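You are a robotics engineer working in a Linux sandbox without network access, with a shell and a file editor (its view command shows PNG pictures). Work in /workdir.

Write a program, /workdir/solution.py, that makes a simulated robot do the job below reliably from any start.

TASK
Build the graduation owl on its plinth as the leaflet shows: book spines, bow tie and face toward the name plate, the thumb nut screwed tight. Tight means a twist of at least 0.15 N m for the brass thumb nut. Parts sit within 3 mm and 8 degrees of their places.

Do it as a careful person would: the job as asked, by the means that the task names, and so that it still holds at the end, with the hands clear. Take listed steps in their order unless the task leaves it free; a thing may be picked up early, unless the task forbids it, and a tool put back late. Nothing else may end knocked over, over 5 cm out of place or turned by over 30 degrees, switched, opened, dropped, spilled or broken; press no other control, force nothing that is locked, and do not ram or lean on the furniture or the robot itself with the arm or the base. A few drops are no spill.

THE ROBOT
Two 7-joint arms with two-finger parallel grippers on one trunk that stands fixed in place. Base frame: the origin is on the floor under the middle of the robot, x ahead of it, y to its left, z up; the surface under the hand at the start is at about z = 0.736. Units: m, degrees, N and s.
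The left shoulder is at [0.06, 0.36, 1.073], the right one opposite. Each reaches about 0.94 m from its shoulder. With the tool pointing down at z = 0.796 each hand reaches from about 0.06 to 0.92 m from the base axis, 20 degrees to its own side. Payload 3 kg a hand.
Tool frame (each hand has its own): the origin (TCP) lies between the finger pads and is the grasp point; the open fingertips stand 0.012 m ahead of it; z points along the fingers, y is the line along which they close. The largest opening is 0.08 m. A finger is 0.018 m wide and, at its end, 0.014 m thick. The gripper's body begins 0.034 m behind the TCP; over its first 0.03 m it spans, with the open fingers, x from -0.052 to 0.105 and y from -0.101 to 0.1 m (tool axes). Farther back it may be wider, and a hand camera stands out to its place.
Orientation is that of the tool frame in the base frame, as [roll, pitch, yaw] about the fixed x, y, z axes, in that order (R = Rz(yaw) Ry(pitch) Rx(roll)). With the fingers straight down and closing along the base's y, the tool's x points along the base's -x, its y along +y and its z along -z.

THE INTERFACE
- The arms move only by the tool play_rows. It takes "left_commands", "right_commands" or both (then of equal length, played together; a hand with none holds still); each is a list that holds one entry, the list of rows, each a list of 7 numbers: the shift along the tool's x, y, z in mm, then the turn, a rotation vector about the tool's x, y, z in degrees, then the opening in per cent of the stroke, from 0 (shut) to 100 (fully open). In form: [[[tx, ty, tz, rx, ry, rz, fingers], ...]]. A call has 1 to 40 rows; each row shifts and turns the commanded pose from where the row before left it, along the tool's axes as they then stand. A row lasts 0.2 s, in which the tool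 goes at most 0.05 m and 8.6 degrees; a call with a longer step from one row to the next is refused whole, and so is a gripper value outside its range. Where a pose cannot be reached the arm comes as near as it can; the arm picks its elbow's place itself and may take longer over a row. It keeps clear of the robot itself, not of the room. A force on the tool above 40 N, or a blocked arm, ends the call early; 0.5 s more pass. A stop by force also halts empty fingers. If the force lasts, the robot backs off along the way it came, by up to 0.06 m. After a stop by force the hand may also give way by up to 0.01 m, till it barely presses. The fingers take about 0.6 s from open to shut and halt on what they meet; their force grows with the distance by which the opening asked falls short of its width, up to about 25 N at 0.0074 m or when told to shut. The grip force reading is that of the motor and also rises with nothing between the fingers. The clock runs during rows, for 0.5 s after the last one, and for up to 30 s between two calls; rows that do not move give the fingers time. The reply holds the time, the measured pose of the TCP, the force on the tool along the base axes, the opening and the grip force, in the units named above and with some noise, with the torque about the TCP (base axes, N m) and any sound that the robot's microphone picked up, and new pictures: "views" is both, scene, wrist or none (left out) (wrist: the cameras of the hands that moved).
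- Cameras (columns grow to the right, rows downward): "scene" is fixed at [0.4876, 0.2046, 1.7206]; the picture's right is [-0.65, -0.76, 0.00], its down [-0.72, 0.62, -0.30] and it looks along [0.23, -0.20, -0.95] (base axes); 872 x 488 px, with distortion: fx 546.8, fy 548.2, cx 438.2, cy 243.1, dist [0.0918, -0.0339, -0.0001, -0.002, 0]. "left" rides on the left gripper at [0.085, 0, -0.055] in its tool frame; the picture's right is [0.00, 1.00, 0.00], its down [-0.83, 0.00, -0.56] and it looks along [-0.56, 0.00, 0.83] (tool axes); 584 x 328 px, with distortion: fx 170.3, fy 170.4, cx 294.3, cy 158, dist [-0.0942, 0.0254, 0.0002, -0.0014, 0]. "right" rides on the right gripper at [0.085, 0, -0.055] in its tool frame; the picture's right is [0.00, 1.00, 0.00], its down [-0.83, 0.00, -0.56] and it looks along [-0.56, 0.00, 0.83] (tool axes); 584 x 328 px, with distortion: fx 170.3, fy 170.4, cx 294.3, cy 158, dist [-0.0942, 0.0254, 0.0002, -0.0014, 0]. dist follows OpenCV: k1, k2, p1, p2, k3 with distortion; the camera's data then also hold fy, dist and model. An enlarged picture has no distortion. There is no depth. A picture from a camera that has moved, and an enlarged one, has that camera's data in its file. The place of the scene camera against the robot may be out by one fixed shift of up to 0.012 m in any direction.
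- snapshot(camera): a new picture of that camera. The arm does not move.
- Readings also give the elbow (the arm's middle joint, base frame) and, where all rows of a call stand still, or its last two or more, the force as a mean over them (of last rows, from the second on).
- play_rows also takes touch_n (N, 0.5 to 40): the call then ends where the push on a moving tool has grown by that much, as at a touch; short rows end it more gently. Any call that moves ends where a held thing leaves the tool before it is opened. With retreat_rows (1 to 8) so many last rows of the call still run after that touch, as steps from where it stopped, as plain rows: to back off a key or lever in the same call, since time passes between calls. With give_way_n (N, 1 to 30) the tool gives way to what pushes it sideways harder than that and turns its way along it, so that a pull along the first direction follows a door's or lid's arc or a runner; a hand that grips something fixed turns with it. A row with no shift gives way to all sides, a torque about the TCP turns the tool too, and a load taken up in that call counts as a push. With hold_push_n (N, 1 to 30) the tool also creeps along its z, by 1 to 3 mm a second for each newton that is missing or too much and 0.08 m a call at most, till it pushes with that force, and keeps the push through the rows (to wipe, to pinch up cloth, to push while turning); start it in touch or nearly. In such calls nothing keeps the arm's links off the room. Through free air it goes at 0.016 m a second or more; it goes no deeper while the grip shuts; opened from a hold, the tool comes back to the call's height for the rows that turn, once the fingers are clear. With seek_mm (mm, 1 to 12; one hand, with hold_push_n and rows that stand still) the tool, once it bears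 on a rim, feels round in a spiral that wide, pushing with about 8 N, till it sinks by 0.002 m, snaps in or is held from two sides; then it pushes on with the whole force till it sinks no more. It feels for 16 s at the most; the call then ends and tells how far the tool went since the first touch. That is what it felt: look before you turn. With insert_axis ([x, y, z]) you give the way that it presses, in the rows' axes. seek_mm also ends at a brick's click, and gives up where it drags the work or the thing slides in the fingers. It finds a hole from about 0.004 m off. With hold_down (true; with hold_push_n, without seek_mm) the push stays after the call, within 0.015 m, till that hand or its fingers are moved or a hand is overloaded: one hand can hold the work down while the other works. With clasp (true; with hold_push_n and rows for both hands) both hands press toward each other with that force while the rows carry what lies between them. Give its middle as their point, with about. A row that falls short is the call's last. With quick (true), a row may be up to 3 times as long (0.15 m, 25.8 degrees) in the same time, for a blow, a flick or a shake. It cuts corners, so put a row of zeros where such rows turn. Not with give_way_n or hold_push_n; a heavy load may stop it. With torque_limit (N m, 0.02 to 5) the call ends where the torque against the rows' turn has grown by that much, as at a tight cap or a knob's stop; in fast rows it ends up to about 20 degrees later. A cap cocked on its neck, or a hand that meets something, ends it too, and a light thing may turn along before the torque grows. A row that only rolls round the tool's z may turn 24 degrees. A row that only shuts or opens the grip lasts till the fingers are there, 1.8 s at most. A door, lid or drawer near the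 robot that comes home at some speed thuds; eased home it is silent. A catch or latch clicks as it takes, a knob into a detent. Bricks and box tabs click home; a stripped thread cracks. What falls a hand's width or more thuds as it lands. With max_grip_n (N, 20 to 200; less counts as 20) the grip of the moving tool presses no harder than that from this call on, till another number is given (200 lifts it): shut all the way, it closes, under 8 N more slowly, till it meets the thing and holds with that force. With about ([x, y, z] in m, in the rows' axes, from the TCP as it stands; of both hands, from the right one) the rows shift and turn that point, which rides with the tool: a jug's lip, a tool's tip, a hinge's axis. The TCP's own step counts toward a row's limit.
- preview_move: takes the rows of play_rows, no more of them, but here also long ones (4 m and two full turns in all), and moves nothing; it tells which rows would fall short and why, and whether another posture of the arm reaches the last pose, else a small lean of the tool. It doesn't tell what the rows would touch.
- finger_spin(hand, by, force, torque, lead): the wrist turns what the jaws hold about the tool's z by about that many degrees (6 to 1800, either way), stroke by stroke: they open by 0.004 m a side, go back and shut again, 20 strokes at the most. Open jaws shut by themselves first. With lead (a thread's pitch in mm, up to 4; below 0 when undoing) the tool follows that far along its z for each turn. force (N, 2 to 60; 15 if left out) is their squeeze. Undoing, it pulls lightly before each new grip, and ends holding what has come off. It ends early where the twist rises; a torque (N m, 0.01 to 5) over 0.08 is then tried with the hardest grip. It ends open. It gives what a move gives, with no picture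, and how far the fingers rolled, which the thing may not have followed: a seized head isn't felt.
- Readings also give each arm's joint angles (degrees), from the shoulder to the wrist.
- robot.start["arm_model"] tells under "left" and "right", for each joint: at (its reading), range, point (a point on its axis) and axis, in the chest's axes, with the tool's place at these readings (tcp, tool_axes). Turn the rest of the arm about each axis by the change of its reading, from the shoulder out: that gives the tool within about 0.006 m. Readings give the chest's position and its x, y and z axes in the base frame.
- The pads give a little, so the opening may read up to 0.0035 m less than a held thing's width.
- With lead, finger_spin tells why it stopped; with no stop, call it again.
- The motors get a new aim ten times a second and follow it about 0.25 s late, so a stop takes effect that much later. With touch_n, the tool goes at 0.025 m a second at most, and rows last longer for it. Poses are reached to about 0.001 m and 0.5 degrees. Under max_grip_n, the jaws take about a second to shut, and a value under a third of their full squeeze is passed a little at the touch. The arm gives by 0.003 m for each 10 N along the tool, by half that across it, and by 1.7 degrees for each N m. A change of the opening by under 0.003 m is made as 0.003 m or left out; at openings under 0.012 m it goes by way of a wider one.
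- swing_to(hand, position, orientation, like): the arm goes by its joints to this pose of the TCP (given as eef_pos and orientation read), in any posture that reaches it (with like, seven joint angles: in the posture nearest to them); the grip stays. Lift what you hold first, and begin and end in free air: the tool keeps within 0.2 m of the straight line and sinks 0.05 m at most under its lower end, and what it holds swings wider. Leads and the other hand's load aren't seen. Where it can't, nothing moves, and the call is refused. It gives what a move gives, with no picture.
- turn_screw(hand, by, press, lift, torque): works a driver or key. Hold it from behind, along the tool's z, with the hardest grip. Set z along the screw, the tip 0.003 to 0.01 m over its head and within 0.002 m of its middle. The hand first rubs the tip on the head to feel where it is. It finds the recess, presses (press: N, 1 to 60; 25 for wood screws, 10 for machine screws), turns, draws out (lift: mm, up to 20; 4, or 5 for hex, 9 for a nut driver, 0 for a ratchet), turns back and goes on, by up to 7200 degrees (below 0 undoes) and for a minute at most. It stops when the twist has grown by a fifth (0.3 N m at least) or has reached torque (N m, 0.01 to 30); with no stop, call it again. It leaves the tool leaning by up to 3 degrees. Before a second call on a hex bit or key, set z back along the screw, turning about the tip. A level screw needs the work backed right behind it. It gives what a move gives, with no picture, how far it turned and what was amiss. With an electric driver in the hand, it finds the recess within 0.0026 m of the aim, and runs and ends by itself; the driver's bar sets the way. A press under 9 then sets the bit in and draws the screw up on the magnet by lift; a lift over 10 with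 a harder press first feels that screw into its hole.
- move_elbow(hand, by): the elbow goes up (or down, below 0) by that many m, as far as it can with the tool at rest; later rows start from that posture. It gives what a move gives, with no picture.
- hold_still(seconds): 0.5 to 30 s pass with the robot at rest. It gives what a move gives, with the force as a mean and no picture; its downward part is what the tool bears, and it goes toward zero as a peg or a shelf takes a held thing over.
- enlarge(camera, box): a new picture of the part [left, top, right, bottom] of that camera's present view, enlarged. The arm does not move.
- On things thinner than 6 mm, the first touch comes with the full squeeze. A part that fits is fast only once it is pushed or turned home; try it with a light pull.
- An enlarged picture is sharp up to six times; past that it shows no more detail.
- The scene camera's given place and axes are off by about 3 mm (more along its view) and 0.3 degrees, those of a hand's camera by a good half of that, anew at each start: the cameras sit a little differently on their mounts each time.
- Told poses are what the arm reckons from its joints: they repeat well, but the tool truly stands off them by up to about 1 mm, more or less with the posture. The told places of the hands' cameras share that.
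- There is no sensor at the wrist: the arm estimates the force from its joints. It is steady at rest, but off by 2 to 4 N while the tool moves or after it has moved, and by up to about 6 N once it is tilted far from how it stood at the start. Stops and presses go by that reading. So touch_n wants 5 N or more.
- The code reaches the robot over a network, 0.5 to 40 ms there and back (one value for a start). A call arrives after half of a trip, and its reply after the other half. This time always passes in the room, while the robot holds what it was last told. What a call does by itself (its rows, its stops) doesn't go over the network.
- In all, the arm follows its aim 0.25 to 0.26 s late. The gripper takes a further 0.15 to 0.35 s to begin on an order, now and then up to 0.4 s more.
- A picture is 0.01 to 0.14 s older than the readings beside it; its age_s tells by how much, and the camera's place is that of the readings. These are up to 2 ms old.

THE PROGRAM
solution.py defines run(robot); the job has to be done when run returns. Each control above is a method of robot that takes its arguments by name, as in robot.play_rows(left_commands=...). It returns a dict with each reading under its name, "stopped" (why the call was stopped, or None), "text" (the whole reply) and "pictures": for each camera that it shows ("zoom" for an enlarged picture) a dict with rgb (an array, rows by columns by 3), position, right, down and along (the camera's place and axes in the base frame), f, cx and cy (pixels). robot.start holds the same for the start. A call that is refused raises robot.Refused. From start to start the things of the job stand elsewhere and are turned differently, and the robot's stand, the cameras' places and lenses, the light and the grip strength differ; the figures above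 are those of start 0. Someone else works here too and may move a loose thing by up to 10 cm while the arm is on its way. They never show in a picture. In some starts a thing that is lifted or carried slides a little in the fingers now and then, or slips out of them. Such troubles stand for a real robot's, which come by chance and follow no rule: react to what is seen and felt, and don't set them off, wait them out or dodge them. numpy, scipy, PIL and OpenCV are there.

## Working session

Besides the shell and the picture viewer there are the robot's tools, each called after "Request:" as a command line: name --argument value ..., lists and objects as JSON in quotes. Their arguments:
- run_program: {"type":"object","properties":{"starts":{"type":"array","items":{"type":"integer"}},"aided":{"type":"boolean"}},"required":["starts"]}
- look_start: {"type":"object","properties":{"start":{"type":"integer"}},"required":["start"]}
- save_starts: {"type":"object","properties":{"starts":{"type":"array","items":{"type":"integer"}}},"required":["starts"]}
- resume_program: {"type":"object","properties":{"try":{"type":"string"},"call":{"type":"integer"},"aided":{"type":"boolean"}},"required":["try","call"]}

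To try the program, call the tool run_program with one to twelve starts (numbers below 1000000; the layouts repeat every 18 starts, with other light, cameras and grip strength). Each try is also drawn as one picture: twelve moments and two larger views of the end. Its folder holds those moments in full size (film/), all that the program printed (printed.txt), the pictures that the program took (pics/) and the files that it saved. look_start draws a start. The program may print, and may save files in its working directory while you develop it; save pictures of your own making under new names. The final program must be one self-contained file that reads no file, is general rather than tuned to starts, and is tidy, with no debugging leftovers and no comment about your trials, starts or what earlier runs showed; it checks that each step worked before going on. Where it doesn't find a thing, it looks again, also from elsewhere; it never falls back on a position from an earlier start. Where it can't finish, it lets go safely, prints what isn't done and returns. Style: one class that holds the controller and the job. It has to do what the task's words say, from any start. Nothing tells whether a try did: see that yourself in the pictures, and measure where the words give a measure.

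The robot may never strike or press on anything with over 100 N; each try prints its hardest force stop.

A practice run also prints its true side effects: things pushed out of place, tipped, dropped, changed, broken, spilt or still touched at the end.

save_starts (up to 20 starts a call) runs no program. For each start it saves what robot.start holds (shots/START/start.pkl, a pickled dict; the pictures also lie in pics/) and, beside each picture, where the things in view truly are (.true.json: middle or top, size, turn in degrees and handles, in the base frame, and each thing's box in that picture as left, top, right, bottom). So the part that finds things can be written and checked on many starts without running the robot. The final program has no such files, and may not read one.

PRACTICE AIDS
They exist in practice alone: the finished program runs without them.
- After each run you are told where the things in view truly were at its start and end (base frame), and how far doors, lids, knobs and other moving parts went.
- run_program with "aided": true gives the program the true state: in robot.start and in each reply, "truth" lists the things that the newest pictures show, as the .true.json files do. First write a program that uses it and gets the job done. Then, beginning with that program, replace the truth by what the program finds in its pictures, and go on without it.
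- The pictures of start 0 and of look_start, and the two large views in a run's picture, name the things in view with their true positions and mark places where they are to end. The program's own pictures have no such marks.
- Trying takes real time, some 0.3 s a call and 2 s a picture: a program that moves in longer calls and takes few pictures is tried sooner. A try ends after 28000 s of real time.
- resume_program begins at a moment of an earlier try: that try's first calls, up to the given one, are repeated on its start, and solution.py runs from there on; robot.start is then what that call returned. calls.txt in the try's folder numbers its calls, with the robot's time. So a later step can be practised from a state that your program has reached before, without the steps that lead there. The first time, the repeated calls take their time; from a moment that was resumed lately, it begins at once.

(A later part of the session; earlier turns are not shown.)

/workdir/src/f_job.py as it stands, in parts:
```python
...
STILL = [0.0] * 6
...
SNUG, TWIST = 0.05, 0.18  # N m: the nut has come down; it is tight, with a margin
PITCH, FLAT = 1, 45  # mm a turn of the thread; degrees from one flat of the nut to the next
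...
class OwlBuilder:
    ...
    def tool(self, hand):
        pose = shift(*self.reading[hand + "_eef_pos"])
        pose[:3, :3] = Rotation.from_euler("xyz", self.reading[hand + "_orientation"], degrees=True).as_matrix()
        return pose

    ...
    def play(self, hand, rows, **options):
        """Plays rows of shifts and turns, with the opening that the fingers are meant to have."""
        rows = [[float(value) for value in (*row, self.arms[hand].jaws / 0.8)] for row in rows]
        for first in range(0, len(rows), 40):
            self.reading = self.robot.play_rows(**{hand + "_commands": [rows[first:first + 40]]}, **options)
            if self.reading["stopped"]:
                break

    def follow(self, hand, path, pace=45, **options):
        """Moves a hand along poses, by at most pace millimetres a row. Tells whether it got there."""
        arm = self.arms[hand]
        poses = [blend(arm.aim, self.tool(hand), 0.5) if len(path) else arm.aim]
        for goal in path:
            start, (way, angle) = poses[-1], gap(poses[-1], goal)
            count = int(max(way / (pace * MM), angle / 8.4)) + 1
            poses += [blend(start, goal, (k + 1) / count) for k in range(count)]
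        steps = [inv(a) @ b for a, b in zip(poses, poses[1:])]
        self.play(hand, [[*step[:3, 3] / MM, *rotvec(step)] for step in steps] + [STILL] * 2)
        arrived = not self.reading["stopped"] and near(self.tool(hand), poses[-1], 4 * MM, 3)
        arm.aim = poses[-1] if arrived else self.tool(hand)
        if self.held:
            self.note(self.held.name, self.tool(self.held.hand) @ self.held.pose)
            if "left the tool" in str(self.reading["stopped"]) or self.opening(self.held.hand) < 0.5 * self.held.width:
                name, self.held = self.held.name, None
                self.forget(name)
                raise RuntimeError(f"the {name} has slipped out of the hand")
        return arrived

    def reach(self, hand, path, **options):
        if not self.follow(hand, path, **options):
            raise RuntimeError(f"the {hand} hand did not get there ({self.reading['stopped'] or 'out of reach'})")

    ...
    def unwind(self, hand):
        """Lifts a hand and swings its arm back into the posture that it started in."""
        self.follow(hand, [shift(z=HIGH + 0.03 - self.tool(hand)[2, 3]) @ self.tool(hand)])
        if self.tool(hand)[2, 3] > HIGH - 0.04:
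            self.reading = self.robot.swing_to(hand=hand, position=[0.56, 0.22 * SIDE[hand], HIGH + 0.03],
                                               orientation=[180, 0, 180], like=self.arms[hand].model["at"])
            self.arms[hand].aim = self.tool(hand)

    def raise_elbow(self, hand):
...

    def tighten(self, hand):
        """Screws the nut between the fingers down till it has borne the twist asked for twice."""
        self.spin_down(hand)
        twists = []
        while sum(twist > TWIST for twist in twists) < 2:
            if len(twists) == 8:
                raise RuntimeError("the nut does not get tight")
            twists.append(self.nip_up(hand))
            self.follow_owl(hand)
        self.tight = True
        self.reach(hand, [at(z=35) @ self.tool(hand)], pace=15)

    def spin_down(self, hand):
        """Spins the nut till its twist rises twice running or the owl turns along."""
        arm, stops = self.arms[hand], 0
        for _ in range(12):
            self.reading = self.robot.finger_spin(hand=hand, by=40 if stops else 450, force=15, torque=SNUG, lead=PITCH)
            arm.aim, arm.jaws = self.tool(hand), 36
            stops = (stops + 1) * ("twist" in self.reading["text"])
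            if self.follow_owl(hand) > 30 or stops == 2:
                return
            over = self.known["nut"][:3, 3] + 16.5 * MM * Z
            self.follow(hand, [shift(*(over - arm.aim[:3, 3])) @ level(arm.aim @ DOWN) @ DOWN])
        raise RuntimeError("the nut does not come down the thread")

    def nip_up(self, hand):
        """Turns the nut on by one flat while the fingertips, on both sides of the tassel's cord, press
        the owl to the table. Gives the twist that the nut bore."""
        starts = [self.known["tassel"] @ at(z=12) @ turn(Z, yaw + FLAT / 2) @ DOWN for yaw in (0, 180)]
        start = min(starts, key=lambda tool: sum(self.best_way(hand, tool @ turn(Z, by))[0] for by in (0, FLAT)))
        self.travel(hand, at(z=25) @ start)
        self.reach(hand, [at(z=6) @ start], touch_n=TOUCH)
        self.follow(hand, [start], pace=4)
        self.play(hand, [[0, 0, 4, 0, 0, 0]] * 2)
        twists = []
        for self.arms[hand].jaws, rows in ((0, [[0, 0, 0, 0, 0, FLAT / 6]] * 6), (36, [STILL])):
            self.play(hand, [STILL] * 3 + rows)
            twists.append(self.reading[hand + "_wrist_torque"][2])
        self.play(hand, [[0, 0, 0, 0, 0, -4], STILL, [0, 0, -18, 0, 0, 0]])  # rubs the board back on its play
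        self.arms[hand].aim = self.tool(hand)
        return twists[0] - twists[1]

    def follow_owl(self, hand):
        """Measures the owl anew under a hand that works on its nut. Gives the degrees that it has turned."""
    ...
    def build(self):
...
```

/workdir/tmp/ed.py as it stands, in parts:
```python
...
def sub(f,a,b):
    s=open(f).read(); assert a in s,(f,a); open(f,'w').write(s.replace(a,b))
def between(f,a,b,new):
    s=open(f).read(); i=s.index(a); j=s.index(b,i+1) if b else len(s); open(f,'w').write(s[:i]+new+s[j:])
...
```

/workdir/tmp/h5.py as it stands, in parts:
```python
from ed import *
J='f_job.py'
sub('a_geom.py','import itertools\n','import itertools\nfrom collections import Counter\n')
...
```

```bash
cd /workdir && cat src/e_plan.py; cat dev.py; cat tmp/devsol.py; cat tmp/ed.py; cat build.sh
```

```text
# ---------------------------------------------------------------- reach and clearance

DOWN = turn(Y, 180)  # fingers down, the camera toward -x
SIDE = {"left": 1, "right": -1}
OTHER = {"left": "right", "right": "left"}
HIGH = 1.04  # a height of the tool that clears all that stands on the table
PARK = {hand: shift(0.41, 0.38 * SIDE[hand], HIGH) @ DOWN for hand in HANDS}
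PALM = shape(*hand_shape(0).solids[4:])
FOREARM = shape(solid("any", np.vstack([lathe([(50, -115), (50, 115)], 8)[:, [0, 2, 1]], lathe([(58, -390)], 8)]), 0))


def forearm_pose(shoulder, tools):
    """Where the forearm of an arm with its elbow up is for tool poses: at the wrist, y along
    the wrist's hinge and z pointing away from the elbow."""
    upper, lower = 0.3266, 0.3928
    axis = tools[..., :3, 2]
    hub = tools[..., :3, 3] - 0.207 * axis - shoulder
    hinge = unit(np.cross(Z, hub))
    for _ in range(6):
        wrist = hub - 0.088 * unit(np.cross(axis, hinge))
        span, plane = norm(wrist, axis=-1), unit(np.cross(Z, wrist))
        dip = np.arccos(np.clip((span ** 2 + lower ** 2 - upper ** 2) / (2 * span * lower), -1, 1)) + 0.2116
        along = unit(wrist) * np.cos(dip)[..., None] + unit(np.cross(plane, wrist)) * np.sin(dip)[..., None]
        straight = np.clip(dot(along, axis), 0, 1)[..., None] ** 2  # near a straight wrist the elbow helps out
        hinge = unit(np.cross(along, axis) + 0.8 * straight * plane + 0.3 * hinge)
    poses, across = np.array(tools), unit(np.cross(hinge, along))
    poses[..., :3, :] = np.stack([across, np.cross(along, across), along, wrist + shoulder], -1)
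    return poses


def crowding(hand, joints, wall):
    """How near joints are to the other hand at rest or to a wall on the left; over 1 is too near."""
    apart = norm(joints[..., :2] - PARK[OTHER[hand]][:2, 3], axis=-1)
    return np.maximum((0.45 - apart) / 0.17, (joints[..., 1] + 0.18 - wall) / 0.06)


def strain(hand, shoulder, tools, wall):
    """How hard tool poses are for an arm: 0 is easy, infinite is out of reach or crowded."""
    arm = forearm_pose(shoulder, tools)
    hinge, along, wrist = (arm[..., :3, k] for k in (1, 2, 3))
    axis, point = tools[..., :3, 2], tools[..., :3, 3]
    span, out = norm(wrist - shoulder, axis=-1), unit(np.cross(axis, hinge))
    twist = np.degrees(np.arccos(np.clip(dot(hinge, unit(np.cross(Z, wrist - shoulder))), -1, 1)))
    flex = np.degrees(np.arctan2(dot(np.cross(along, axis), hinge), dot(along, axis)))
    roll = SIDE[hand] * np.degrees(np.arctan2(-dot(tools[..., :3, 1], out), -dot(tools[..., :3, 0], out)))
    joints = np.array([point - 0.06 * axis, point - 0.207 * axis, wrist])
    used = [(span - 0.64) / 0.074, (0.4 - span) / 0.12, (twist - 45) / 85, (abs(flex - 73) - 48) / 50,
            (abs((roll + 225) % 360 - 180) - 120) / 36, crowding(hand, joints, wall).max(0)]
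    used = np.maximum(used, 0)
    cocked = np.maximum(axis[..., 2] - along[..., 2] + 0.05, 0) * np.maximum(dot(along, axis), 0)
    return np.where(used.max(0) < 1, 2 * (used ** 3).sum(0) + 9 * cocked, np.inf)


def kinematics(model, angles):
    """The tool's pose, and a point and the axis of each joint, for joint angles; in the chest's axes."""
    link, points, axes = np.eye(4), [], []
    for point, axis, angle in zip(np.array(model["point"]), np.array(model["axis"]), angles - model["at"]):
        points.append(link[:3, :3] @ point + link[:3, 3])
        axes.append(link[:3, :3] @ axis)
        link = link @ shift(*point) @ turn(axis, angle) @ shift(*-point)
    tool = shift(*model["tcp"])
    tool[:3, :3] = np.transpose(model["tool_axes"])
    return link @ tool, np.array(points), np.array(axes)


def rehearse(model, angles, way):
    """Follows tool poses with the least motion of the joints, as the arm does. Gives, for each pose,
    the miss, how near (in degrees) each joint is to its end, and the place of the elbow."""
    angles, (low, high) = np.array(angles, float), np.transpose(model["range"])
    misses, spare, elbows = [], [], []
    for goal in way:
        for _ in range(3):
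            tool, points, axes = kinematics(model, angles)
            rates = np.r_[np.cross(axes, tool[:3, 3] - points).T, 0.3 * axes.T]
            miss = np.r_[goal[:3, 3] - tool[:3, 3], 0.3 * np.radians(rotvec(goal @ inv(tool)))]
            angles += np.degrees(rates.T @ np.linalg.solve(rates @ rates.T + 2e-4 * np.eye(6), miss))
        misses.append(norm(miss))
        spare.append(np.minimum(angles - low, high - angles))
        elbows.append(points[3])
    return np.array(misses), np.array(spare), np.array(elbows)


def tilt_of(tool):
    """The turn about a level axis that leans the tool from straight down, as a rotation vector."""
    return unit(np.cross(-Z, tool[:3, 2])) * np.degrees(np.arccos(np.clip(-tool[2, 2], -1, 1)))


def swings(start, goal):
    """The two straight ways between tool poses, spinning one way round or the other, in small steps."""
    first, last = tilt_of(start), tilt_of(goal)
    upright = turn(-first) @ shift(*-start[:3, 3]) @ start
    short = rotvec(turn(-last) @ goal @ inv(upright))[2]
    for spin in (short, short - np.copysign(360, short)):
        count = 2 * int(max(gap(start, goal)[0] / 0.04, np.hypot(spin, norm(last - first)) / 7.5) + 1)
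        yield np.array([shift(*(start[:3, 3] + s * (goal[:3, 3] - start[:3, 3]))) @ turn(first + s * (last - first))
                        @ turn(Z, s * spin) @ upright for s in np.linspace(0, 1, count + 1)])


def summit(things):
    """The highest point of (shape, pose) pairs over each small patch of the table."""
    points = np.vstack([placed(pose, form.skin) for form, pose in things])
    points = points[np.argsort(-points[:, 2])]
    return points[np.unique(np.round(points[:, :2] / (2 * MM)) @ (1, 4096), return_index=True)[1]]


def rise_needed(things, cloud, floor, margin):
    """How far (shape, pose) pairs have to go up (below 0: may go down) to stay above a floor and
    above a cloud of points, keeping a margin."""
    need = -np.inf
    for form, pose in things:
        corners = placed(pose, form.corners)
        need = max(need, floor + margin - corners[:, 2].min())
        nearby = under(cloud, corners, margin)
        for piece in form.solids:
            points = under(nearby, placed(pose, piece.corners), margin)
            if len(points):
                normals = piece.planes[:, :3] @ pose[:3, :3].T
                slope = normals[:, 2:] + 1e-9
                meet = (normals @ (points - pose[:3, 3]).T + piece.planes[:, 3:] - margin) / slope
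                first, last = meet[slope[:, 0] > 0].max(0), meet[slope[:, 0] < 0].min(0)
                need = last.max(where=last > first, initial=need)
    return need


def under(cloud, corners, margin):
    low, high = corners.min(0) - margin, corners.max(0) + margin
    x, y = cloud[:, 0], cloud[:, 1]
    return cloud[(x > low[0]) & (x < high[0]) & (y > low[1]) & (y < high[1])]


# ---------------------------------------------------------------- grips and seats

def grip(yaw, lean, height, width, out=0.0, keep=2.0, ahead=3.0, cost=0.0, skew=np.eye(4)):
    """A grip on a part. The fingers close along the part's y, turned by yaw, on a point at that
    height, out from its axis and ahead of the TCP. They lean about that line (above 0: the
    camera goes up) and their tips keep above the part's foot. Opened, they clear its width."""
    pose = turn(Z, yaw) @ at(out) @ DOWN @ turn(Y, lean) @ at(z=-ahead)
    pose = at(z=height) @ skew @ pose
    lowest = placed(pose, box(9.5, width / 2, (-6.5, 12)) * MM)[:, 2].min() / MM
    return Record(pose=at(z=max(0, keep - lowest)) @ pose, width=width, cost=cost + (lean < -20))


def grips_for(name):
    leans = (-32, -18, 0, 20, 35, 50)
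    steep = (-55, -42) + leans + (43, 65, 115, 135, 160, 180, -160, -135)
    if "book" in name:
        length, width = np.ptp(SHAPES[name].corners, axis=0)[:2] / MM
        return ([grip(yaw, lean, 8, width, out, ahead=0, keep=2.5) for yaw in (0, 180) for lean in leans
                 for out in (-31, 0, 31) if out * lean >= 0]
                + [grip(yaw, lean, 8, length, out, cost=1) for yaw in (90, 270) for lean in leans
                   for out in (-17, 0, 17) if out * lean >= 0 and length < 77])
    if name == "body":
        return [grip(yaw, lean, 30 if abs(lean) < 90 else 24, 55, ahead=4, cost=abs(lean) / 100)
                for yaw in range(0, 360, 20) for lean in steep]
    if name == "head":
        return [grip(yaw + half, lean, 22, 56, ahead=4, cost=2 * (abs(yaw) > 20) + abs(lean) / 100)
                for half in (90, 270) for yaw in (0, 16, -16, 60, -60) for lean in steep]
    if name == "collar":
        return ([grip(yaw + half, lean, 6, 27.2, keep=3) for half in (90, 270) for yaw in (0, 14, -14, 28, -28)
                 for lean in leans + (43,)]
                + [grip(yaw, lean, 6, 42, keep=2.5, cost=3, skew=at(y=-7.4)) for yaw in (0, 180) for lean in leans])
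    if name == "mortarboard":
        return [grip(yaw, lean, 14, 56, out, cost=abs(lean) / 100) for yaw in range(0, 360, 90) for lean in leans
                for out in (-17, 0, 17) if out * lean > 0 or not out]
    if name == "tassel":
        return [grip(yaw + half, lean, 3, 20.8, -0.15 * np.sign(lean) * (45 - abs(lean)), keep=1.5,
                     cost=abs(lean) / 15 + abs(yaw) / 100)
                for half in (0, 180) for yaw in (0, 20, -20, 40, -40) for lean in (-30, -15, 0, 15, 30)]
    if name == "nut":
        return [grip(yaw, lean, 5, 25, keep=2.5) for yaw in range(0, 360, 15) for lean in leans]
    if name == "plinth":
        return [grip(yaw, lean, 168, 10, ahead=2, cost=abs(lean) / 30) for yaw in range(0, 360, 90)
                for lean in (-40, -20, 0, 20, 40)]
    skews = [(np.eye(4), 0)] + [(turn(axis, 15), 3) for axis in (X, -X, Z, -Z)]
    return [grip(yaw, lean, 29.4, 36, out * (abs(lean) > 30), keep=-99, ahead=4, cost=cost, skew=skew)
            for yaw, out in ((0, 2), (180, -2)) for lean in range(-114, 121, 12) for skew, cost in skews]


GRIPS = {name: grips_for(name) for name in SHAPES if name not in ("leaflet", "stand")}
HOOKS = [turn(Z, yaw) @ at(SLOT - TAB, 0, -BRIDGE) for yaw in (0, 180)]  # wings in a pair of slots
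SEATS = {  # the parts' places on the plinth, in the leaflet's order
    "red book": [at(z=14)], "green book": [at(z=30)], "blue book": [at(z=46)], "body": [at(z=62)],
    "wing": [at(z=114) @ hook for hook in HOOKS], "second wing": [at(z=114) @ hook for hook in HOOKS],
    "collar": [at(z=114)], "head": [at(z=126)],
    "mortarboard": [at(z=166) @ turn(Z, yaw) for yaw in range(0, 360, 90)],
    "tassel": [at(z=182) @ turn(Z, -20)],
    "nut": [at(z=188) @ turn(Z, yaw) for yaw in range(0, 360, 30)],
}
FALLS = dict.fromkeys(("wing", "second wing", "tassel", "nut"), 0.3)  # the fall in mm that costs 1, else 3
PLAY = {"wing": 10, "second wing": 10, "nut": 20}  # by how many degrees a seated part may seem to be off, else 7
OWL = {name: seats[name == "second wing"] for name, seats in SEATS.items()}


@lru_cache(None)
def seating_grips(name):
    """The grips by which a part can be taken all the way to its place on the owl."""
    before = list(OWL)[:list(OWL).index(name)]
    cloud = summit([(SHAPES["plinth"], np.eye(4))] + [(SHAPES[part], OWL[part]) for part in before])
    return [grip for grip in GRIPS[name] if (name != "nut" or grip.pose[2, 2] < -0.999) and all(
        rise_needed([(hand_shape(min(80, round(grip.width + extra))), OWL[name] @ grip.pose)], cloud, 0, MM)
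        < 2 * FALLS.get(name, 3) * MM for extra in (0, 12))]


def cheapest_route(first, stops, last, gripping, regrip=7.0):
    """The cheapest chain of grips from a start over up to three stops to an end. first holds a cost
    for each grip, stops and last a row of them for each place. Gives the cost and, for each
    move, the grip and the place at which it ends."""
    holding, links = [first], []
    for _ in range(3 if len(stops) else 0):
        arrive = holding[-1] + stops
        leave = arrive.min(1)[:, None] + stops + gripping + regrip
        holding.append(leave.min(0))
        links.append((arrive.argmin(1), leave.argmin(0)))
    totals = np.array(holding)[:, None] + last
    moves, end, choice = np.unravel_index(totals.argmin(), totals.shape)
    route = [(choice, end)]
    for came_with, came_from in reversed(links[:moves]):
        stop = came_from[route[0][0]]
        route.insert(0, (came_with[stop], stop))
    return totals.min(), route
"""Development wrapper: logs, compares with truth, saves overlays."""
import sys,os,time,pickle,traceback
sys.path[:0]=['/workdir','/workdir/tmp']
import owl
from owl import *
from data import NAMES,draw,dif
np.set_printoptions(precision=1,suppress=True,linewidth=200)
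class Spy:
    def __init__(s,robot,log): s.r=robot;s.start=robot.start;s.Refused=robot.Refused;s.truth={};s.log=log;s.n=0;s.t=0;s.note(robot.start)
    def note(s,r):
        T={}
        for t in r.get('truth') or []:
            if t['name'] in NAMES: T.setdefault(NAMES[t['name']],[]).append(t)
        s.truth.update(T); s.t=r.get('t',s.t)
    def __getattr__(s,name):
        def f(**k):
            r=getattr(s.r,name)(**k);s.n+=1;s.note(r)
            extra=[l[:230] for l in r['text'].split('\n') if l and not l.startswith(('left_','right_','chest','t:','stops so far')) and 'joints allow' not in l]
            if name not in('snapshot','enlarge') and (extra or r['stopped']): s.log('!!',name,extra or r['stopped'],r.get(k.get('hand','')+'_joint angles',''))
            return r
        return f
def fmt(p):
    if not isinstance(p,np.ndarray) or p.shape!=(4,4):
        if isinstance(p,Record) and hasattr(p,'width'):
            g=p.pose;return f"grip(z{g[:3,2]} x{g[:3,0]} at{g[:3,3]*1000})"
        if isinstance(p,Record) and hasattr(p,'cost'): return ' '.join(f'{k}={fmt(v)}' for k,v in vars(p).items())
        if isinstance(p,(float,np.floating)): return f'{p:.2f}'
        if isinstance(p,(list,Record)): return '..'
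        return str(p)
    return f"({p[0,3]*1e3:.1f},{p[1,3]*1e3:.1f},{p[2,3]*1e3:.1f} y{np.degrees(np.arctan2(p[1,0],p[0,0])):.1f} t{np.degrees(np.arccos(np.clip(p[2,2],-1,1))):.1f})"
class Dev(OwlBuilder):
    depth=0
    def __init__(s,robot):
        s.f=open('log.txt','w');s.t0=time.time();s.k=0;s.cases=[];s.store={};os.makedirs('ov',exist_ok=True)
        super().__init__(Spy(robot,s.log))
    def log(s,*a): print(f'{s.robot.n:4d} {s.robot.t:4.0f}'+' '*s.depth,*a,file=s.f,flush=True)
    def err(s,name):
        T=s.robot.truth.get(name.replace('second ',''))
        if not T or name not in s.known or name=='leaflet': return ''
        p=s.known[name];m=placed(p,SHAPES[name].middle[None])[0];t=min(T,key=lambda t:norm(t['centre']-m));sym=SYMMETRY.get(name,360)
        e=(m-t['centre'])*1000
        return f"err[{e[0]:.1f} {e[1]:.1f} {e[2]:.1f} y{(np.degrees(np.arctan2(p[1,0],p[0,0]))-t['yaw']+sym/2)%sym-sym/2:.0f} T{t['tilt']}]"
    def case(s,kind,name,views,guess):
        if not views or name not in s.known: return ''
        s.k+=1
        for v in views:
            if id(v) not in s.store: s.store[id(v)]=(v,dict(vars(v),rgb=cv2.imencode('.png',np.uint8(np.clip(v.rgb*160,0,255)))[1],maps={},screens=[([q.corners for q in f.solids],p) for f,p in v.screens]))
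        s.cases.append(dict(k=s.k,kind=kind,name=name,views=[id(v) for v in views],guess=guess,known=dict(s.known),built=dict(s.built),truth=dict(s.robot.truth),held=s.held and dict(vars(s.held)),tools={h:s.tool(h) for h in HANDS},z=s.table.z))
        ims=[draw(v,[(SHAPES[name],s.known[name])],s.things(name)) for v in views[-4:]]
        from mont import mont
        mont(ims,f'ov/{s.k:03d}.jpg',min(2,len(ims)))
        q=grade(SHAPES[name],s.known[name],views,s.things(name),[.05]*6,.001)[0]
        for v in views: v.maps={}
        return f'#{s.k} q{q:.2f}'
    def measure(s,name,views,*a,**k):
        g=s.known[name]
        try: return super().measure(name,views,*a,**k)
        finally: s.log('measure',name,s.case('measure',name,views,g),fmt(s.known[name]),'moved',dif(s.known[name],g),s.err(name))
    def close_up(s,hand,name,*a):
        v=super().close_up(hand,name,*a);s.recent=getattr(s,'recent',[])[-3:]+[v];return v
    def check_grasp(s,*a,**k):
        h=s.held;b=h.pose;g=h.prior;r='FAIL'
        try: r=super().check_grasp(*a,**k);return r
        finally: s.log('grasp',r,s.case('grasp',h.name,s.recent[-1:],g),'moved',dif(h.pose,b),fmt(s.known[h.name]),s.err(h.name),f'op{s.opening(h.hand):.1f}')
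    def examine(s,name,*a):
        g=s.known[name];s.recent=[];q=super().examine(name,*a);s.log('examine',name,s.case('examine',name,s.recent,g),fmt(s.known.get(name)),s.err(name));return q
    def identify(s,views):
        t=time.time();r=super().identify(views);s.log('identify',f'{time.time()-t:.0f}s z{s.table.z:.4f} wall{s.wall:.2f}','doubt',r,'missing',[n for n in SHAPES if n not in s.known],s.case('survey','plinth',views,None))
        s.log('  ',' '.join(n[:4]+s.err(n)[3:] for n in s.known));return r
    def rel(s):
        T=s.robot.truth
        if 'plinth' not in T: return ''
        return ' '.join(f"{n[:3]}{(T[n][0]['yaw']-T['plinth'][0]['yaw']+m/2)%m-m/2:.0f}" for n,m in(('collar',360),('head',360),('mortarboard',90),('tassel',360),('nut',360)))+f" h{(T['nut'][0]['centre'][2]-T['plinth'][0]['centre'][2])*1e3:.0f} "+s.err('plinth')
    def calibrate(s,hand):
        super().calibrate(hand);s.log('calibrate',hand,s.arms[hand].offset*1000)
    def follow(s,hand,path,*a,**k):
        r=super().follow(hand,path,*a,**k)
        if not r: s.log('follow FAILED',hand,fmt(s.tool(hand)),'aim',fmt(path[-1]) if len(path) else '',s.reading[hand+'_joint angles'],s.reading[hand+'_ft_force'])
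        return r
    def save(s):
        pickle.dump(dict(cases=s.cases,views={k:v[1] for k,v in s.store.items()}),open('cases.pkl','wb'))
        s.log('END real',round(time.time()-s.t0),'built',len(s.built))
def traced(name,before=False):
    def f(s,*a,**k):
        t=time.time()
        if before: s.log(name.upper(),*map(fmt,a))
        s.depth+=1
        try: r=getattr(OwlBuilder,name)(s,*a,**k)
        except Exception as e:
            if not hasattr(e,'seen'): e.seen=1;s.log('RAISED',repr(e),[f'{x.name}:{x.lineno}' for x in traceback.extract_tb(e.__traceback__) if 'owl.py' in x.filename])
            raise
        finally: s.depth-=1
        if not before: s.log(name,*map(fmt,a[name=='lower':][:1]),'->',fmt(r),f'{time.time()-t:.0f}s',*([s.rel(),fmt(s.tool(a[0]))] if name=='follow_owl' else []))
        return r
    if hasattr(OwlBuilder,name): setattr(Dev,name,f)
for n in('plan','lower','follow_owl','nip_up'): traced(n)
owl.OwlBuilder.quiet=0
for n in('add','survey','put_down','mount','recover','tighten','set_aside','bring_in_reach','unwind','inspect','slide_out'): traced(n,True)
KEEP=('owl','handled','sites','tight','arms','chest','known','built','held','table','wall','clutter','seats')
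def persist(s,step,*names):
    pickle.dump({k:getattr(s,k) for k in KEEP},open(f'state{s.robot.n}.pkl','wb'));return OwlBuilder.persist(s,step,*names)
Dev.persist=persist
def run(robot,job='build',state=None):
    if state: robot.start.setdefault('arm_model',{})
    d=Dev(robot)
    if state: vars(d).update(pickle.load(open(state,'rb')))
    try: getattr(d,job)() if isinstance(job,str) else job(d)
    finally: d.save()
import sys; sys.path.insert(0,'/workdir')
from dev import run
import os
os.chdir('/workdir/src')
def sub(f,a,b):
    s=open(f).read(); assert a in s,(f,a); open(f,'w').write(s.replace(a,b))
def between(f,a,b,new):
    s=open(f).read(); i=s.index(a); j=s.index(b,i+1) if b else len(s); open(f,'w').write(s[:i]+new+s[j:])
def build(): os.system('sh /workdir/build.sh')
cd /workdir && cat src/[a-z]_*.py > owl.py
```

```bash
cd /workdir/tmp && cat > i1.py <<'EOF'
from ed import *
f='f_job.py'
sub(f,"for step in steps] + [STILL] * 2)\n","for step in steps] + [STILL] * 2, **options)\n")
between(f,"    def tighten(self, hand):","    def spin_down(",'''    def tighten(self, hand):
        """Screws the nut between the fingers down till there have been two signs that it is tight:
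        it bears the twist asked for, or it takes the owl along although that is pressed to the table."""
        self.spin_down(hand)
        signs = 0
        for _ in range(9):
            signs += int(self.nip_up(hand) > TWIST) + int(self.follow_owl(hand) > FLAT / 3)
            self.tight = signs >= 2
            if self.tight:
                return self.reach(hand, [at(z=35) @ self.tool(hand)], pace=15)
        raise RuntimeError("the nut does not get tight")

''')
between(f,"        twists = []\n        for self.arms","        self.play(hand, [[0, 0, 0, 0, 0, -4]",'''        arm.jaws = 0
        self.play(hand, [STILL] * 3 + [[0, 0, 0, 0, 0, FLAT / 6]] * 6)
        arm.jaws, loaded = 36, self.reading[hand + "_wrist_torque"][2]
        self.play(hand, [STILL] * 4)
        twist = loaded - self.reading[hand + "_wrist_torque"][2]
''')
sub(f,'''        self.arms[hand].aim = self.tool(hand)
        return twists[0] - twists[1]''','''        arm.aim = self.tool(hand)
        return twist''')
sub(f,'''        starts = [self.known["tassel"] @ at(z=12)''','''        arm = self.arms[hand]
        starts = [self.known["tassel"] @ at(z=12)''')
build()
EOF
python i1.py && cd .. && cp tmp/devsol.py solution.py && python -c "import owl" && cat tmp/lg.sh tmp/k.sh; sed -n 272,291p src/f_job.py
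```

```text
cat /workdir/runs/$1*/log.txt | sed 's/goal=([^)]*)//; s/  */ /g; s/\[ /[/g; s/ \]/]/g; s/; the commanded pose[^]]*//; s/(the readings[^)]*)//' | cut -c1-${2:-220}
# lines around each trouble
sh /workdir/tmp/lg.sh $1 400 | sed 's/grip=grip//; s/hand=//; s/out of reach, approached as far as the arm can: //; s/RuntimeError//' | grep -v "move_elbow\| leaf \|RECOVER\|SURVEY" | grep -B${2:-3} "RAISED" | cut -c1-${3:-200}
    def identify(self, views):
        """Finds the things in views of the table. Gives those that want a closer look."""
        doubtful = []
        for name in set(self.known) - {"leaflet", self.held and self.held.name, *self.built}:
            (form, others), pose = self.single_out(name), self.known[name]
            closest = best_views(views, pose[:3, 3])
            if norm(closest[0].position - pose[:3, 3]) < 0.48:
                quality, pose = grade(form, pose, closest, others, (3, 3, 0.01, 0.01, 0.01, 5))
                self.note(name, pose)
                if quality < FOUND:
                    self.forget(name)
        for name in SHAPES:
            if name not in self.known and name not in self.built:
                quality, pose = self.find(name, views)
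                if quality > FAINT:
                    form, others = self.single_out(name)
                    pose, lead = facing(name, form, pose, views, others) if name in LOOK_ALIKE else (pose, np.inf)
                    self.note(name, settle(name, pose, self.table.z))
                    doubtful += [name] * bool(name != "leaflet" and (quality < 0.95 or lead < 200))
        return doubtful
```

Request:
run_program --starts '[1,2,5,7,8,12]' --aided true

```text
start 1: the program ran to its end; ended at 1038 s after 816 calls; force stops 0; side effects: none; picture: runs/026_start1/film.png
truly, at the start (base frame, m): owl plinth middle [0.763, -0.004, 0.835], turned -94.0 degrees; red wooden book middle [0.643, 0.145, 0.745], turned -93.0 degrees; green wooden book middle [0.63, 0.041, 0.745], turned -137.0 degrees; blue wooden book middle [0.732, 0.128, 0.745], turned 101.0 degrees; owl body middle [0.822, 0.158, 0.763], turned -12.0 degrees; owl wing middle [0.845, -0.069, 0.76], turned 77.0 degrees; owl wing middle [0.688, 0.209, 0.76], turned 39.0 degrees; bow tie collar middle [0.629, -0.238, 0.743], turned -156.0 degrees; owl head middle [0.847, 0.25, 0.757], turned 83.0 degrees; mortarboard middle [0.811, -0.124, 0.745], turned -105.0 degrees; gold tassel middle [0.652, -0.115, 0.773], turned -122.0 degrees; brass thumb nut middle [0.841, 0.082, 0.744], turned -54.0 degrees; crayon box middle [0.569, -0.372, 0.75], turned -97.0 degrees; wing stand middle [0.622, -0.096, 0.766], turned -122.0 degrees; raisin box middle [0.562, -0.467, 0.75], turned -94.0 degrees
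truly, at the end (base frame, m): owl plinth middle [0.763, -0.005, 0.835], turned -94.0 degrees; red wooden book middle [0.763, -0.005, 0.759], turned -94.0 degrees; green wooden book middle [0.763, -0.005, 0.775], turned -94.0 degrees; blue wooden book middle [0.762, -0.005, 0.791], turned -94.0 degrees; owl body middle [0.762, -0.005, 0.825], turned -95.0 degrees; owl wing middle [0.76, -0.029, 0.831], turned -95.0 degrees; owl wing middle [0.765, 0.02, 0.831], turned 85.0 degrees; bow tie collar middle [0.694, -0.147, 0.751], turned -118.0 degrees; owl head middle [0.847, 0.25, 0.757], turned 83.0 degrees; mortarboard middle [0.81, -0.126, 0.745], turned -109.0 degrees; gold tassel middle [0.652, -0.115, 0.773], turned -122.0 degrees; brass thumb nut middle [0.841, 0.082, 0.744], turned -54.0 degrees; crayon box middle [0.569, -0.372, 0.75], turned -97.0 degrees; raisin box middle [0.562, -0.467, 0.75], turned -94.0 degrees; sticker box middle [0.556, -0.561, 0.75], turned -91.0 degrees
Trouble: the second wing is not to be seen.
Trouble: the second wing is not to be seen.
Trouble: the second wing is not to be seen.
Trouble: the collar has slipped out of the hand.
Trouble: the collar is not to be seen.
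Trouble: the collar is not to be seen.
Trouble: the collar is not to be seen.
Trouble: the collar is not to be seen.
Trouble: the collar is not to be seen.
Trouble: no grip takes the collar to its place.
Not done: collar, head, mortarboard, tassel, nut.

start 2: the program did not end by itself; ended at 514 s after 473 calls; force stops 0; side effects: none; picture: runs/026_start2/film.png
truly, at the start (base frame, m): owl plinth middle [0.776, 0.243, 0.839], turned 93.0 degrees; red wooden book middle [0.66, 0.286, 0.749], turned 133.0 degrees; green wooden book middle [0.883, 0.474, 0.749], turned 125.0 degrees; blue wooden book middle [0.64, 0.146, 0.749], turned 166.0 degrees; owl body middle [0.645, 0.415, 0.767], turned -173.0 degrees; owl wing middle [0.634, -0.069, 0.764], turned 151.0 degrees; owl wing middle [0.856, 0.266, 0.764], turned 139.0 degrees; bow tie collar middle [0.772, 0.11, 0.747], turned -43.0 degrees; owl head middle [0.743, 0.417, 0.761], turned 99.0 degrees; mortarboard middle [0.797, -0.052, 0.749], turned 114.0 degrees; gold tassel middle [0.675, 0.045, 0.777], turned -80.0 degrees; brass thumb nut middle [0.841, 0.114, 0.748], turned 67.0 degrees; crayon box middle [0.63, -0.215, 0.754], turned -87.0 degrees; wing stand middle [0.64, 0.04, 0.77], turned -80.0 degrees; raisin box middle [0.641, -0.309, 0.754], turned -84.0 degrees; sticker box middle [0.651, -0.404, 0.754], turned -81.0 degrees
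truly, at the end (base frame, m): owl plinth middle [0.778, 0.243, 0.839], turned 93.0 degrees; red wooden book middle [0.778, 0.243, 0.763], turned 93.0 degrees; green wooden book middle [0.778, 0.244, 0.779], turned 93.0 degrees; blue wooden book middle [0.778, 0.243, 0.795], turned 93.0 degrees; owl body middle [0.778, 0.243, 0.829], turned 92.0 degrees; owl wing middle [0.778, 0.268, 0.834], turned 92.0 degrees; owl wing middle [0.856, 0.266, 0.764], turned 139.0 degrees; bow tie collar middle [0.772, 0.11, 0.747], turned -43.0 degrees; owl head middle [0.743, 0.417, 0.761], turned 99.0 degrees; mortarboard middle [0.797, -0.052, 0.749], turned 114.0 degrees; gold tassel middle [0.675, 0.045, 0.777], turned -80.0 degrees; brass thumb nut middle [0.841, 0.114, 0.748], turned 67.0 degrees; wing stand middle [0.64, 0.04, 0.77], turned -80.0 degrees; raisin box middle [0.641, -0.309, 0.754], turned -84.0 degrees; sticker box middle [0.651, -0.404, 0.754], turned -81.0 degrees; owl leaflet middle [1.005, 0.19, 0.873], turned -85.0 degrees
Trouble: the blue book is not where it was.
Trouble: no grip takes the second wing to its place.
Trouble: no grip takes the second wing to its place.
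Trouble: no grip takes the second wing to its place.
Trouble: no grip takes the second wing to its place.
Trouble: no grip takes the second wing to its place.

start 5: the program ran to its end; ended at 1088 s after 554 calls; force stops 1, the hardest at 40 N; side effects: none; picture: runs/026_start5/film.png
truly, at the start (base frame, m): owl plinth middle [0.829, 0.19, 0.834], turned 121.0 degrees; red wooden book middle [0.621, 0.284, 0.744], turned 83.0 degrees; green wooden book middle [0.886, 0.49, 0.744], turned 16.0 degrees; blue wooden book middle [0.743, 0.407, 0.744], turned 140.0 degrees; owl body middle [0.618, 0.509, 0.762], turned -3.0 degrees; owl wing middle [0.561, -0.127, 0.759], turned 67.0 degrees; owl wing middle [0.618, 0.339, 0.759], turned 51.0 degrees; bow tie collar middle [0.744, -0.093, 0.742], turned 45.0 degrees; owl head middle [0.859, 0.024, 0.756], turned -175.0 degrees; mortarboard middle [0.595, 0.173, 0.744], turned -135.0 degrees; gold tassel middle [0.667, 0.054, 0.772], turned -69.0 degrees; brass thumb nut middle [0.682, -0.076, 0.743], turned 174.0 degrees; wing stand middle [0.634, 0.042, 0.765], turned -69.0 degrees; crayon box middle [0.6, -0.199, 0.749], turned -91.0 degrees; raisin box middle [0.603, -0.294, 0.749], turned -88.0 degrees
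truly, at the end (base frame, m): owl plinth middle [0.789, 0.166, 0.834], turned 63.0 degrees; red wooden book middle [0.789, 0.166, 0.758], turned 62.0 degrees; green wooden book middle [0.789, 0.166, 0.774], turned 63.0 degrees; blue wooden book middle [0.789, 0.166, 0.79], turned 63.0 degrees; owl body middle [0.789, 0.166, 0.824], turned 62.0 degrees; owl wing middle [0.778, 0.144, 0.829], turned -118.0 degrees; owl wing middle [0.801, 0.188, 0.829], turned 62.0 degrees; bow tie collar middle [0.796, 0.163, 0.856], turned 62.0 degrees; owl head middle [0.792, 0.164, 0.882], turned 62.0 degrees; mortarboard middle [0.789, 0.166, 0.909], turned -118.0 degrees; gold tassel middle [0.805, 0.18, 0.907], turned 42.0 degrees; brass thumb nut middle [0.789, 0.166, 0.931], turned -30.0 degrees; sticker box middle [0.607, -0.389, 0.749], turned -85.0 degrees; raisin box middle [0.603, -0.294, 0.749], turned -88.0 degrees; crayon box middle [0.6, -0.199, 0.749], turned -91.0 degrees
The owl is built and its nut is tight.

start 7: the program ran to its end; ended at 1014 s after 786 calls; force stops 1, the hardest at 40 N; side effects: none; picture: runs/026_start7/film.png
truly, at the start (base frame, m): owl plinth middle [0.787, 0.098, 0.837], turned -81.0 degrees; red wooden book middle [0.583, 0.225, 0.747], turned -3.0 degrees; green wooden book middle [0.617, 0.383, 0.747], turned 69.0 degrees; blue wooden book middle [0.623, 0.112, 0.747], turned -72.0 degrees; owl body middle [0.807, 0.403, 0.765], turned -129.0 degrees; owl wing middle [0.678, 0.195, 0.762], turned 84.0 degrees; owl wing middle [0.689, 0.147, 0.762], turned -49.0 degrees; bow tie collar middle [0.621, -0.177, 0.745], turned 37.0 degrees; owl head middle [0.789, 0.256, 0.759], turned 43.0 degrees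; mortarboard middle [0.787, -0.137, 0.747], turned 35.0 degrees; gold tassel middle [0.739, -0.023, 0.775], turned -79.0 degrees; brass thumb nut middle [0.562, -0.06, 0.747], turned -22.0 degrees; crayon box middle [0.618, -0.26, 0.752], turned -86.0 degrees; raisin box middle [0.629, -0.355, 0.752], turned -83.0 degrees; wing stand middle [0.704, -0.029, 0.768], turned -79.0 degrees; sticker box middle [0.64, -0.449, 0.752], turned -80.0 degrees
truly, at the end (base frame, m): owl plinth middle [0.788, 0.095, 0.837], turned -81.0 degrees; red wooden book middle [0.788, 0.095, 0.761], turned -81.0 degrees; green wooden book middle [0.788, 0.095, 0.777], turned -81.0 degrees; blue wooden book middle [0.788, 0.095, 0.793], turned -81.0 degrees; owl body middle [0.788, 0.095, 0.827], turned -81.0 degrees; owl wing middle [0.785, 0.12, 0.833], turned 99.0 degrees; owl wing middle [0.793, 0.071, 0.833], turned -81.0 degrees; bow tie collar middle [0.781, 0.094, 0.859], turned -81.0 degrees; owl head middle [0.785, 0.095, 0.885], turned -81.0 degrees; mortarboard middle [0.787, -0.137, 0.747], turned 35.0 degrees; gold tassel middle [0.739, -0.023, 0.775], turned -79.0 degrees; brass thumb nut middle [0.562, -0.06, 0.747], turned -22.0 degrees; raisin box middle [0.629, -0.355, 0.752], turned -83.0 degrees; crayon box middle [0.618, -0.26, 0.752], turned -86.0 degrees; sticker box middle [0.64, -0.449, 0.752], turned -80.0 degrees
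Trouble: the second wing is not to be seen.
Trouble: the second wing is not to be seen.
Trouble: the second wing is not to be seen.
Trouble: the mortarboard is not where it was.
Trouble: the mortarboard is not where it was.
Trouble: the mortarboard is not where it was.
Trouble: the mortarboard is not where it was.
Trouble: the mortarboard is not where it was.
Trouble: the mortarboard is not where it was.
Trouble: the mortarboard is not where it was.
Not done: mortarboard, tassel, nut.

start 8: the program ran to its end; ended at 803 s after 670 calls; force stops 0; side effects: none; picture: runs/026_start8/film.png
truly, at the start (base frame, m): owl plinth middle [0.779, 0.119, 0.844], turned -11.0 degrees; red wooden book middle [0.859, 0.408, 0.753], turned -110.0 degrees; green wooden book middle [0.709, 0.239, 0.753], turned -125.0 degrees; blue wooden book middle [0.589, 0.114, 0.753], turned 71.0 degrees; owl body middle [0.666, 0.359, 0.771], turned -101.0 degrees; owl wing middle [0.668, 0.085, 0.769], turned -88.0 degrees; owl wing middle [0.746, -0.073, 0.769], turned 175.0 degrees; bow tie collar middle [0.799, 0.008, 0.751], turned -72.0 degrees; owl head middle [0.878, 0.241, 0.765], turned -25.0 degrees; mortarboard middle [0.764, -0.113, 0.753], turned -49.0 degrees; gold tassel middle [0.668, -0.012, 0.781], turned -97.0 degrees; brass thumb nut middle [0.862, 0.03, 0.753], turned 44.0 degrees; raisin box middle [0.577, -0.312, 0.758], turned -93.0 degrees; crayon box middle [0.581, -0.217, 0.758], turned -96.0 degrees; sticker box middle [0.572, -0.407, 0.758], turned -90.0 degrees; gift tray middle [0.804, -0.324, 0.76], turned -93.0 degrees
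truly, at the end (base frame, m): owl plinth middle [0.775, 0.119, 0.844], turned -90.0 degrees; red wooden book middle [0.775, 0.12, 0.767], turned -90.0 degrees; green wooden book middle [0.775, 0.12, 0.783], turned -91.0 degrees; blue wooden book middle [0.775, 0.12, 0.799], turned -90.0 degrees; owl body middle [0.775, 0.12, 0.833], turned -90.0 degrees; owl wing middle [0.776, 0.145, 0.839], turned 90.0 degrees; owl wing middle [0.648, 0.121, 0.769], turned 176.0 degrees; bow tie collar middle [0.768, 0.12, 0.865], turned -90.0 degrees; owl head middle [0.772, 0.12, 0.891], turned -90.0 degrees; mortarboard middle [0.764, -0.113, 0.753], turned -49.0 degrees; gold tassel middle [0.669, -0.012, 0.781], turned -97.0 degrees; brass thumb nut middle [0.862, 0.03, 0.753], turned 44.0 degrees; sticker box middle [0.572, -0.407, 0.758], turned -90.0 degrees; raisin box middle [0.577, -0.312, 0.758], turned -93.0 degrees; crayon box middle [0.581, -0.217, 0.758], turned -96.0 degrees
Trouble: the second wing is not to be seen.
Trouble: the mortarboard is not where it was.
Trouble: the mortarboard is not where it was.
Trouble: the mortarboard is not where it was.
Trouble: the mortarboard is not where it was.
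Trouble: the mortarboard is not where it was.
Trouble: the mortarboard is not where it was.
Trouble: the mortarboard is not where it was.
Not done: mortarboard, tassel, nut.

start 12: the program did not end by itself; ended at 721 s after 577 calls; force stops 0; side effects: none; picture: runs/026_start12/film.png
truly, at the start (base frame, m): owl plinth middle [0.7, 0.295, 0.837], turned -151.0 degrees; red wooden book middle [0.802, 0.497, 0.747], turned 100.0 degrees; green wooden book middle [0.662, 0.513, 0.747], turned -171.0 degrees; blue wooden book middle [0.683, 0.412, 0.747], turned 141.0 degrees; owl body middle [0.578, 0.423, 0.765], turned 81.0 degrees; owl wing middle [0.607, 0.057, 0.762], turned -92.0 degrees; owl wing middle [0.762, 0.01, 0.762], turned -85.0 degrees; bow tie collar middle [0.9, 0.148, 0.745], turned -128.0 degrees; owl head middle [0.883, 0.238, 0.759], turned 5.0 degrees; mortarboard middle [0.689, 0.004, 0.747], turned -47.0 degrees; gold tassel middle [0.797, 0.172, 0.775], turned -81.0 degrees; brass thumb nut middle [0.67, 0.098, 0.747], turned -90.0 degrees; crayon box middle [0.66, -0.159, 0.752], turned -86.0 degrees; raisin box middle [0.671, -0.253, 0.752], turned -83.0 degrees; sticker box middle [0.682, -0.347, 0.752], turned -80.0 degrees; gift tray middle [0.897, -0.226, 0.754], turned -83.0 degrees
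truly, at the end (base frame, m): owl plinth middle [0.701, 0.295, 0.837], turned -150.0 degrees; red wooden book middle [0.701, 0.295, 0.761], turned -150.0 degrees; green wooden book middle [0.701, 0.296, 0.777], turned -150.0 degrees; blue wooden book middle [0.702, 0.295, 0.793], turned -150.0 degrees; owl body middle [0.701, 0.296, 0.827], turned -151.0 degrees; owl wing middle [0.616, 0.095, 0.745], turned -172.0 degrees; owl wing middle [0.68, 0.284, 0.833], turned -151.0 degrees; bow tie collar middle [0.9, 0.148, 0.745], turned -128.0 degrees; owl head middle [0.883, 0.238, 0.759], turned 5.0 degrees; mortarboard middle [0.689, 0.004, 0.747], turned -47.0 degrees; gold tassel middle [0.797, 0.172, 0.775], turned -81.0 degrees; brass thumb nut middle [0.67, 0.098, 0.747], turned -90.0 degrees; crayon box middle [0.66, -0.159, 0.752], turned -86.0 degrees; wing stand middle [0.762, 0.168, 0.768], turned -81.0 degrees; raisin box middle [0.671, -0.253, 0.752], turned -83.0 degrees
Trouble: the left hand did not get there (out of reach).
Trouble: the second wing is not to be seen.
Trouble: the second wing is not to be seen.
Trouble: the second wing is not to be seen.
Trouble: the second wing is not to be seen.
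Trouble: the second wing is not to be seen.
```

```bash
cd /workdir; for s in 2 12; do ls runs/026_start$s | head -30 | tr '\n' ' '; tail -5 runs/026_start$s/printed.txt; sh tmp/lg.sh 026_start$s 200 | tail -8; done; dmesg 2>/dev/null | tail -5; free -m
```

```text
calls.txt film film.png log.txt ov pics printed.txt solution.py state0.pkl state119.pkl state211.pkl state237.pkl state286.pkl state50.pkl state93.pkl Trouble: no grip takes the second wing to its place.
Trouble: no grip takes the second wing to its place.
Trouble: no grip takes the second wing to its place.
Trouble: no grip takes the second wing to its place.
Trouble: no grip takes the second wing to its place.
 454 491 ADD second wing
 454 491 plan second wing -> cost=inf 1s
 454 491 BRING_IN_REACH head mortarboard collar tassel nut second wing
 454 491 SLIDE_OUT second wing
 454 491 RAISED RuntimeError('no grip takes the second wing to its place') ['add:1761']
 454 491 RECOVER
 454 491 SURVEY second wing
 456 506 !! move_elbow ['right hand out of reach, approached as far as the arm can: row 1'] [17.3, -35.5, -20.0, 155.4, -13.3, 59.1, 7.8]
calls.txt film film.png log.txt ov pics printed.txt solution.py state0.pkl state191.pkl state233.pkl state259.pkl state303.pkl state64.pkl state91.pkl Trouble: the second wing is not to be seen.
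Trouble: the second wing is not to be seen.
Trouble: the second wing is not to be seen.
Trouble: the second wing is not to be seen.
Trouble: the second wing is not to be seen.
 525 664 measure second wing #73 q1.46 (594.1,82.1,746.9 y-98.5 t77.3) moved [0.1 0.5 0.3 -0.6 -0.1 -0.] err[0.6 0.5 -0.6 y0 T78]
 527 670 follow FAILED left (620.2,84.3,780.8 y-179.8 t179.6) aim (619.6,84.0,775.9 y180.0 t179.4) [19.1, 38.8, 7.0, 109.3, -7.9, 32.0, 31.4] [-1.3, 1.7, 11.7]
 528 675 follow FAILED left (618.6,184.5,772.3 y-179.9 t179.1) aim (619.6,184.0,777.9 y180.0 t179.4) [10.0, 35.4, 6.9, 118.0, -6.9, 26.7, 21.9] [1.3, -1.3, 1.3]
 533 684 examine second wing None 
 533 684 RAISED RuntimeError('the second wing is not to be seen') ['add:1754']
 533 684 RECOVER
 534 688 SURVEY second wing
 544 698 !! move_elbow ['left hand out of reach, approached as far as the arm can: row 1'] [0.1, 18.2, 16.2, 99.7, -5.6, 63.1, 18.1]
               total        used        free      shared  buff/cache   available
Mem:            3984         384        3142          13         687        3600
Swap:              0           0           0
```

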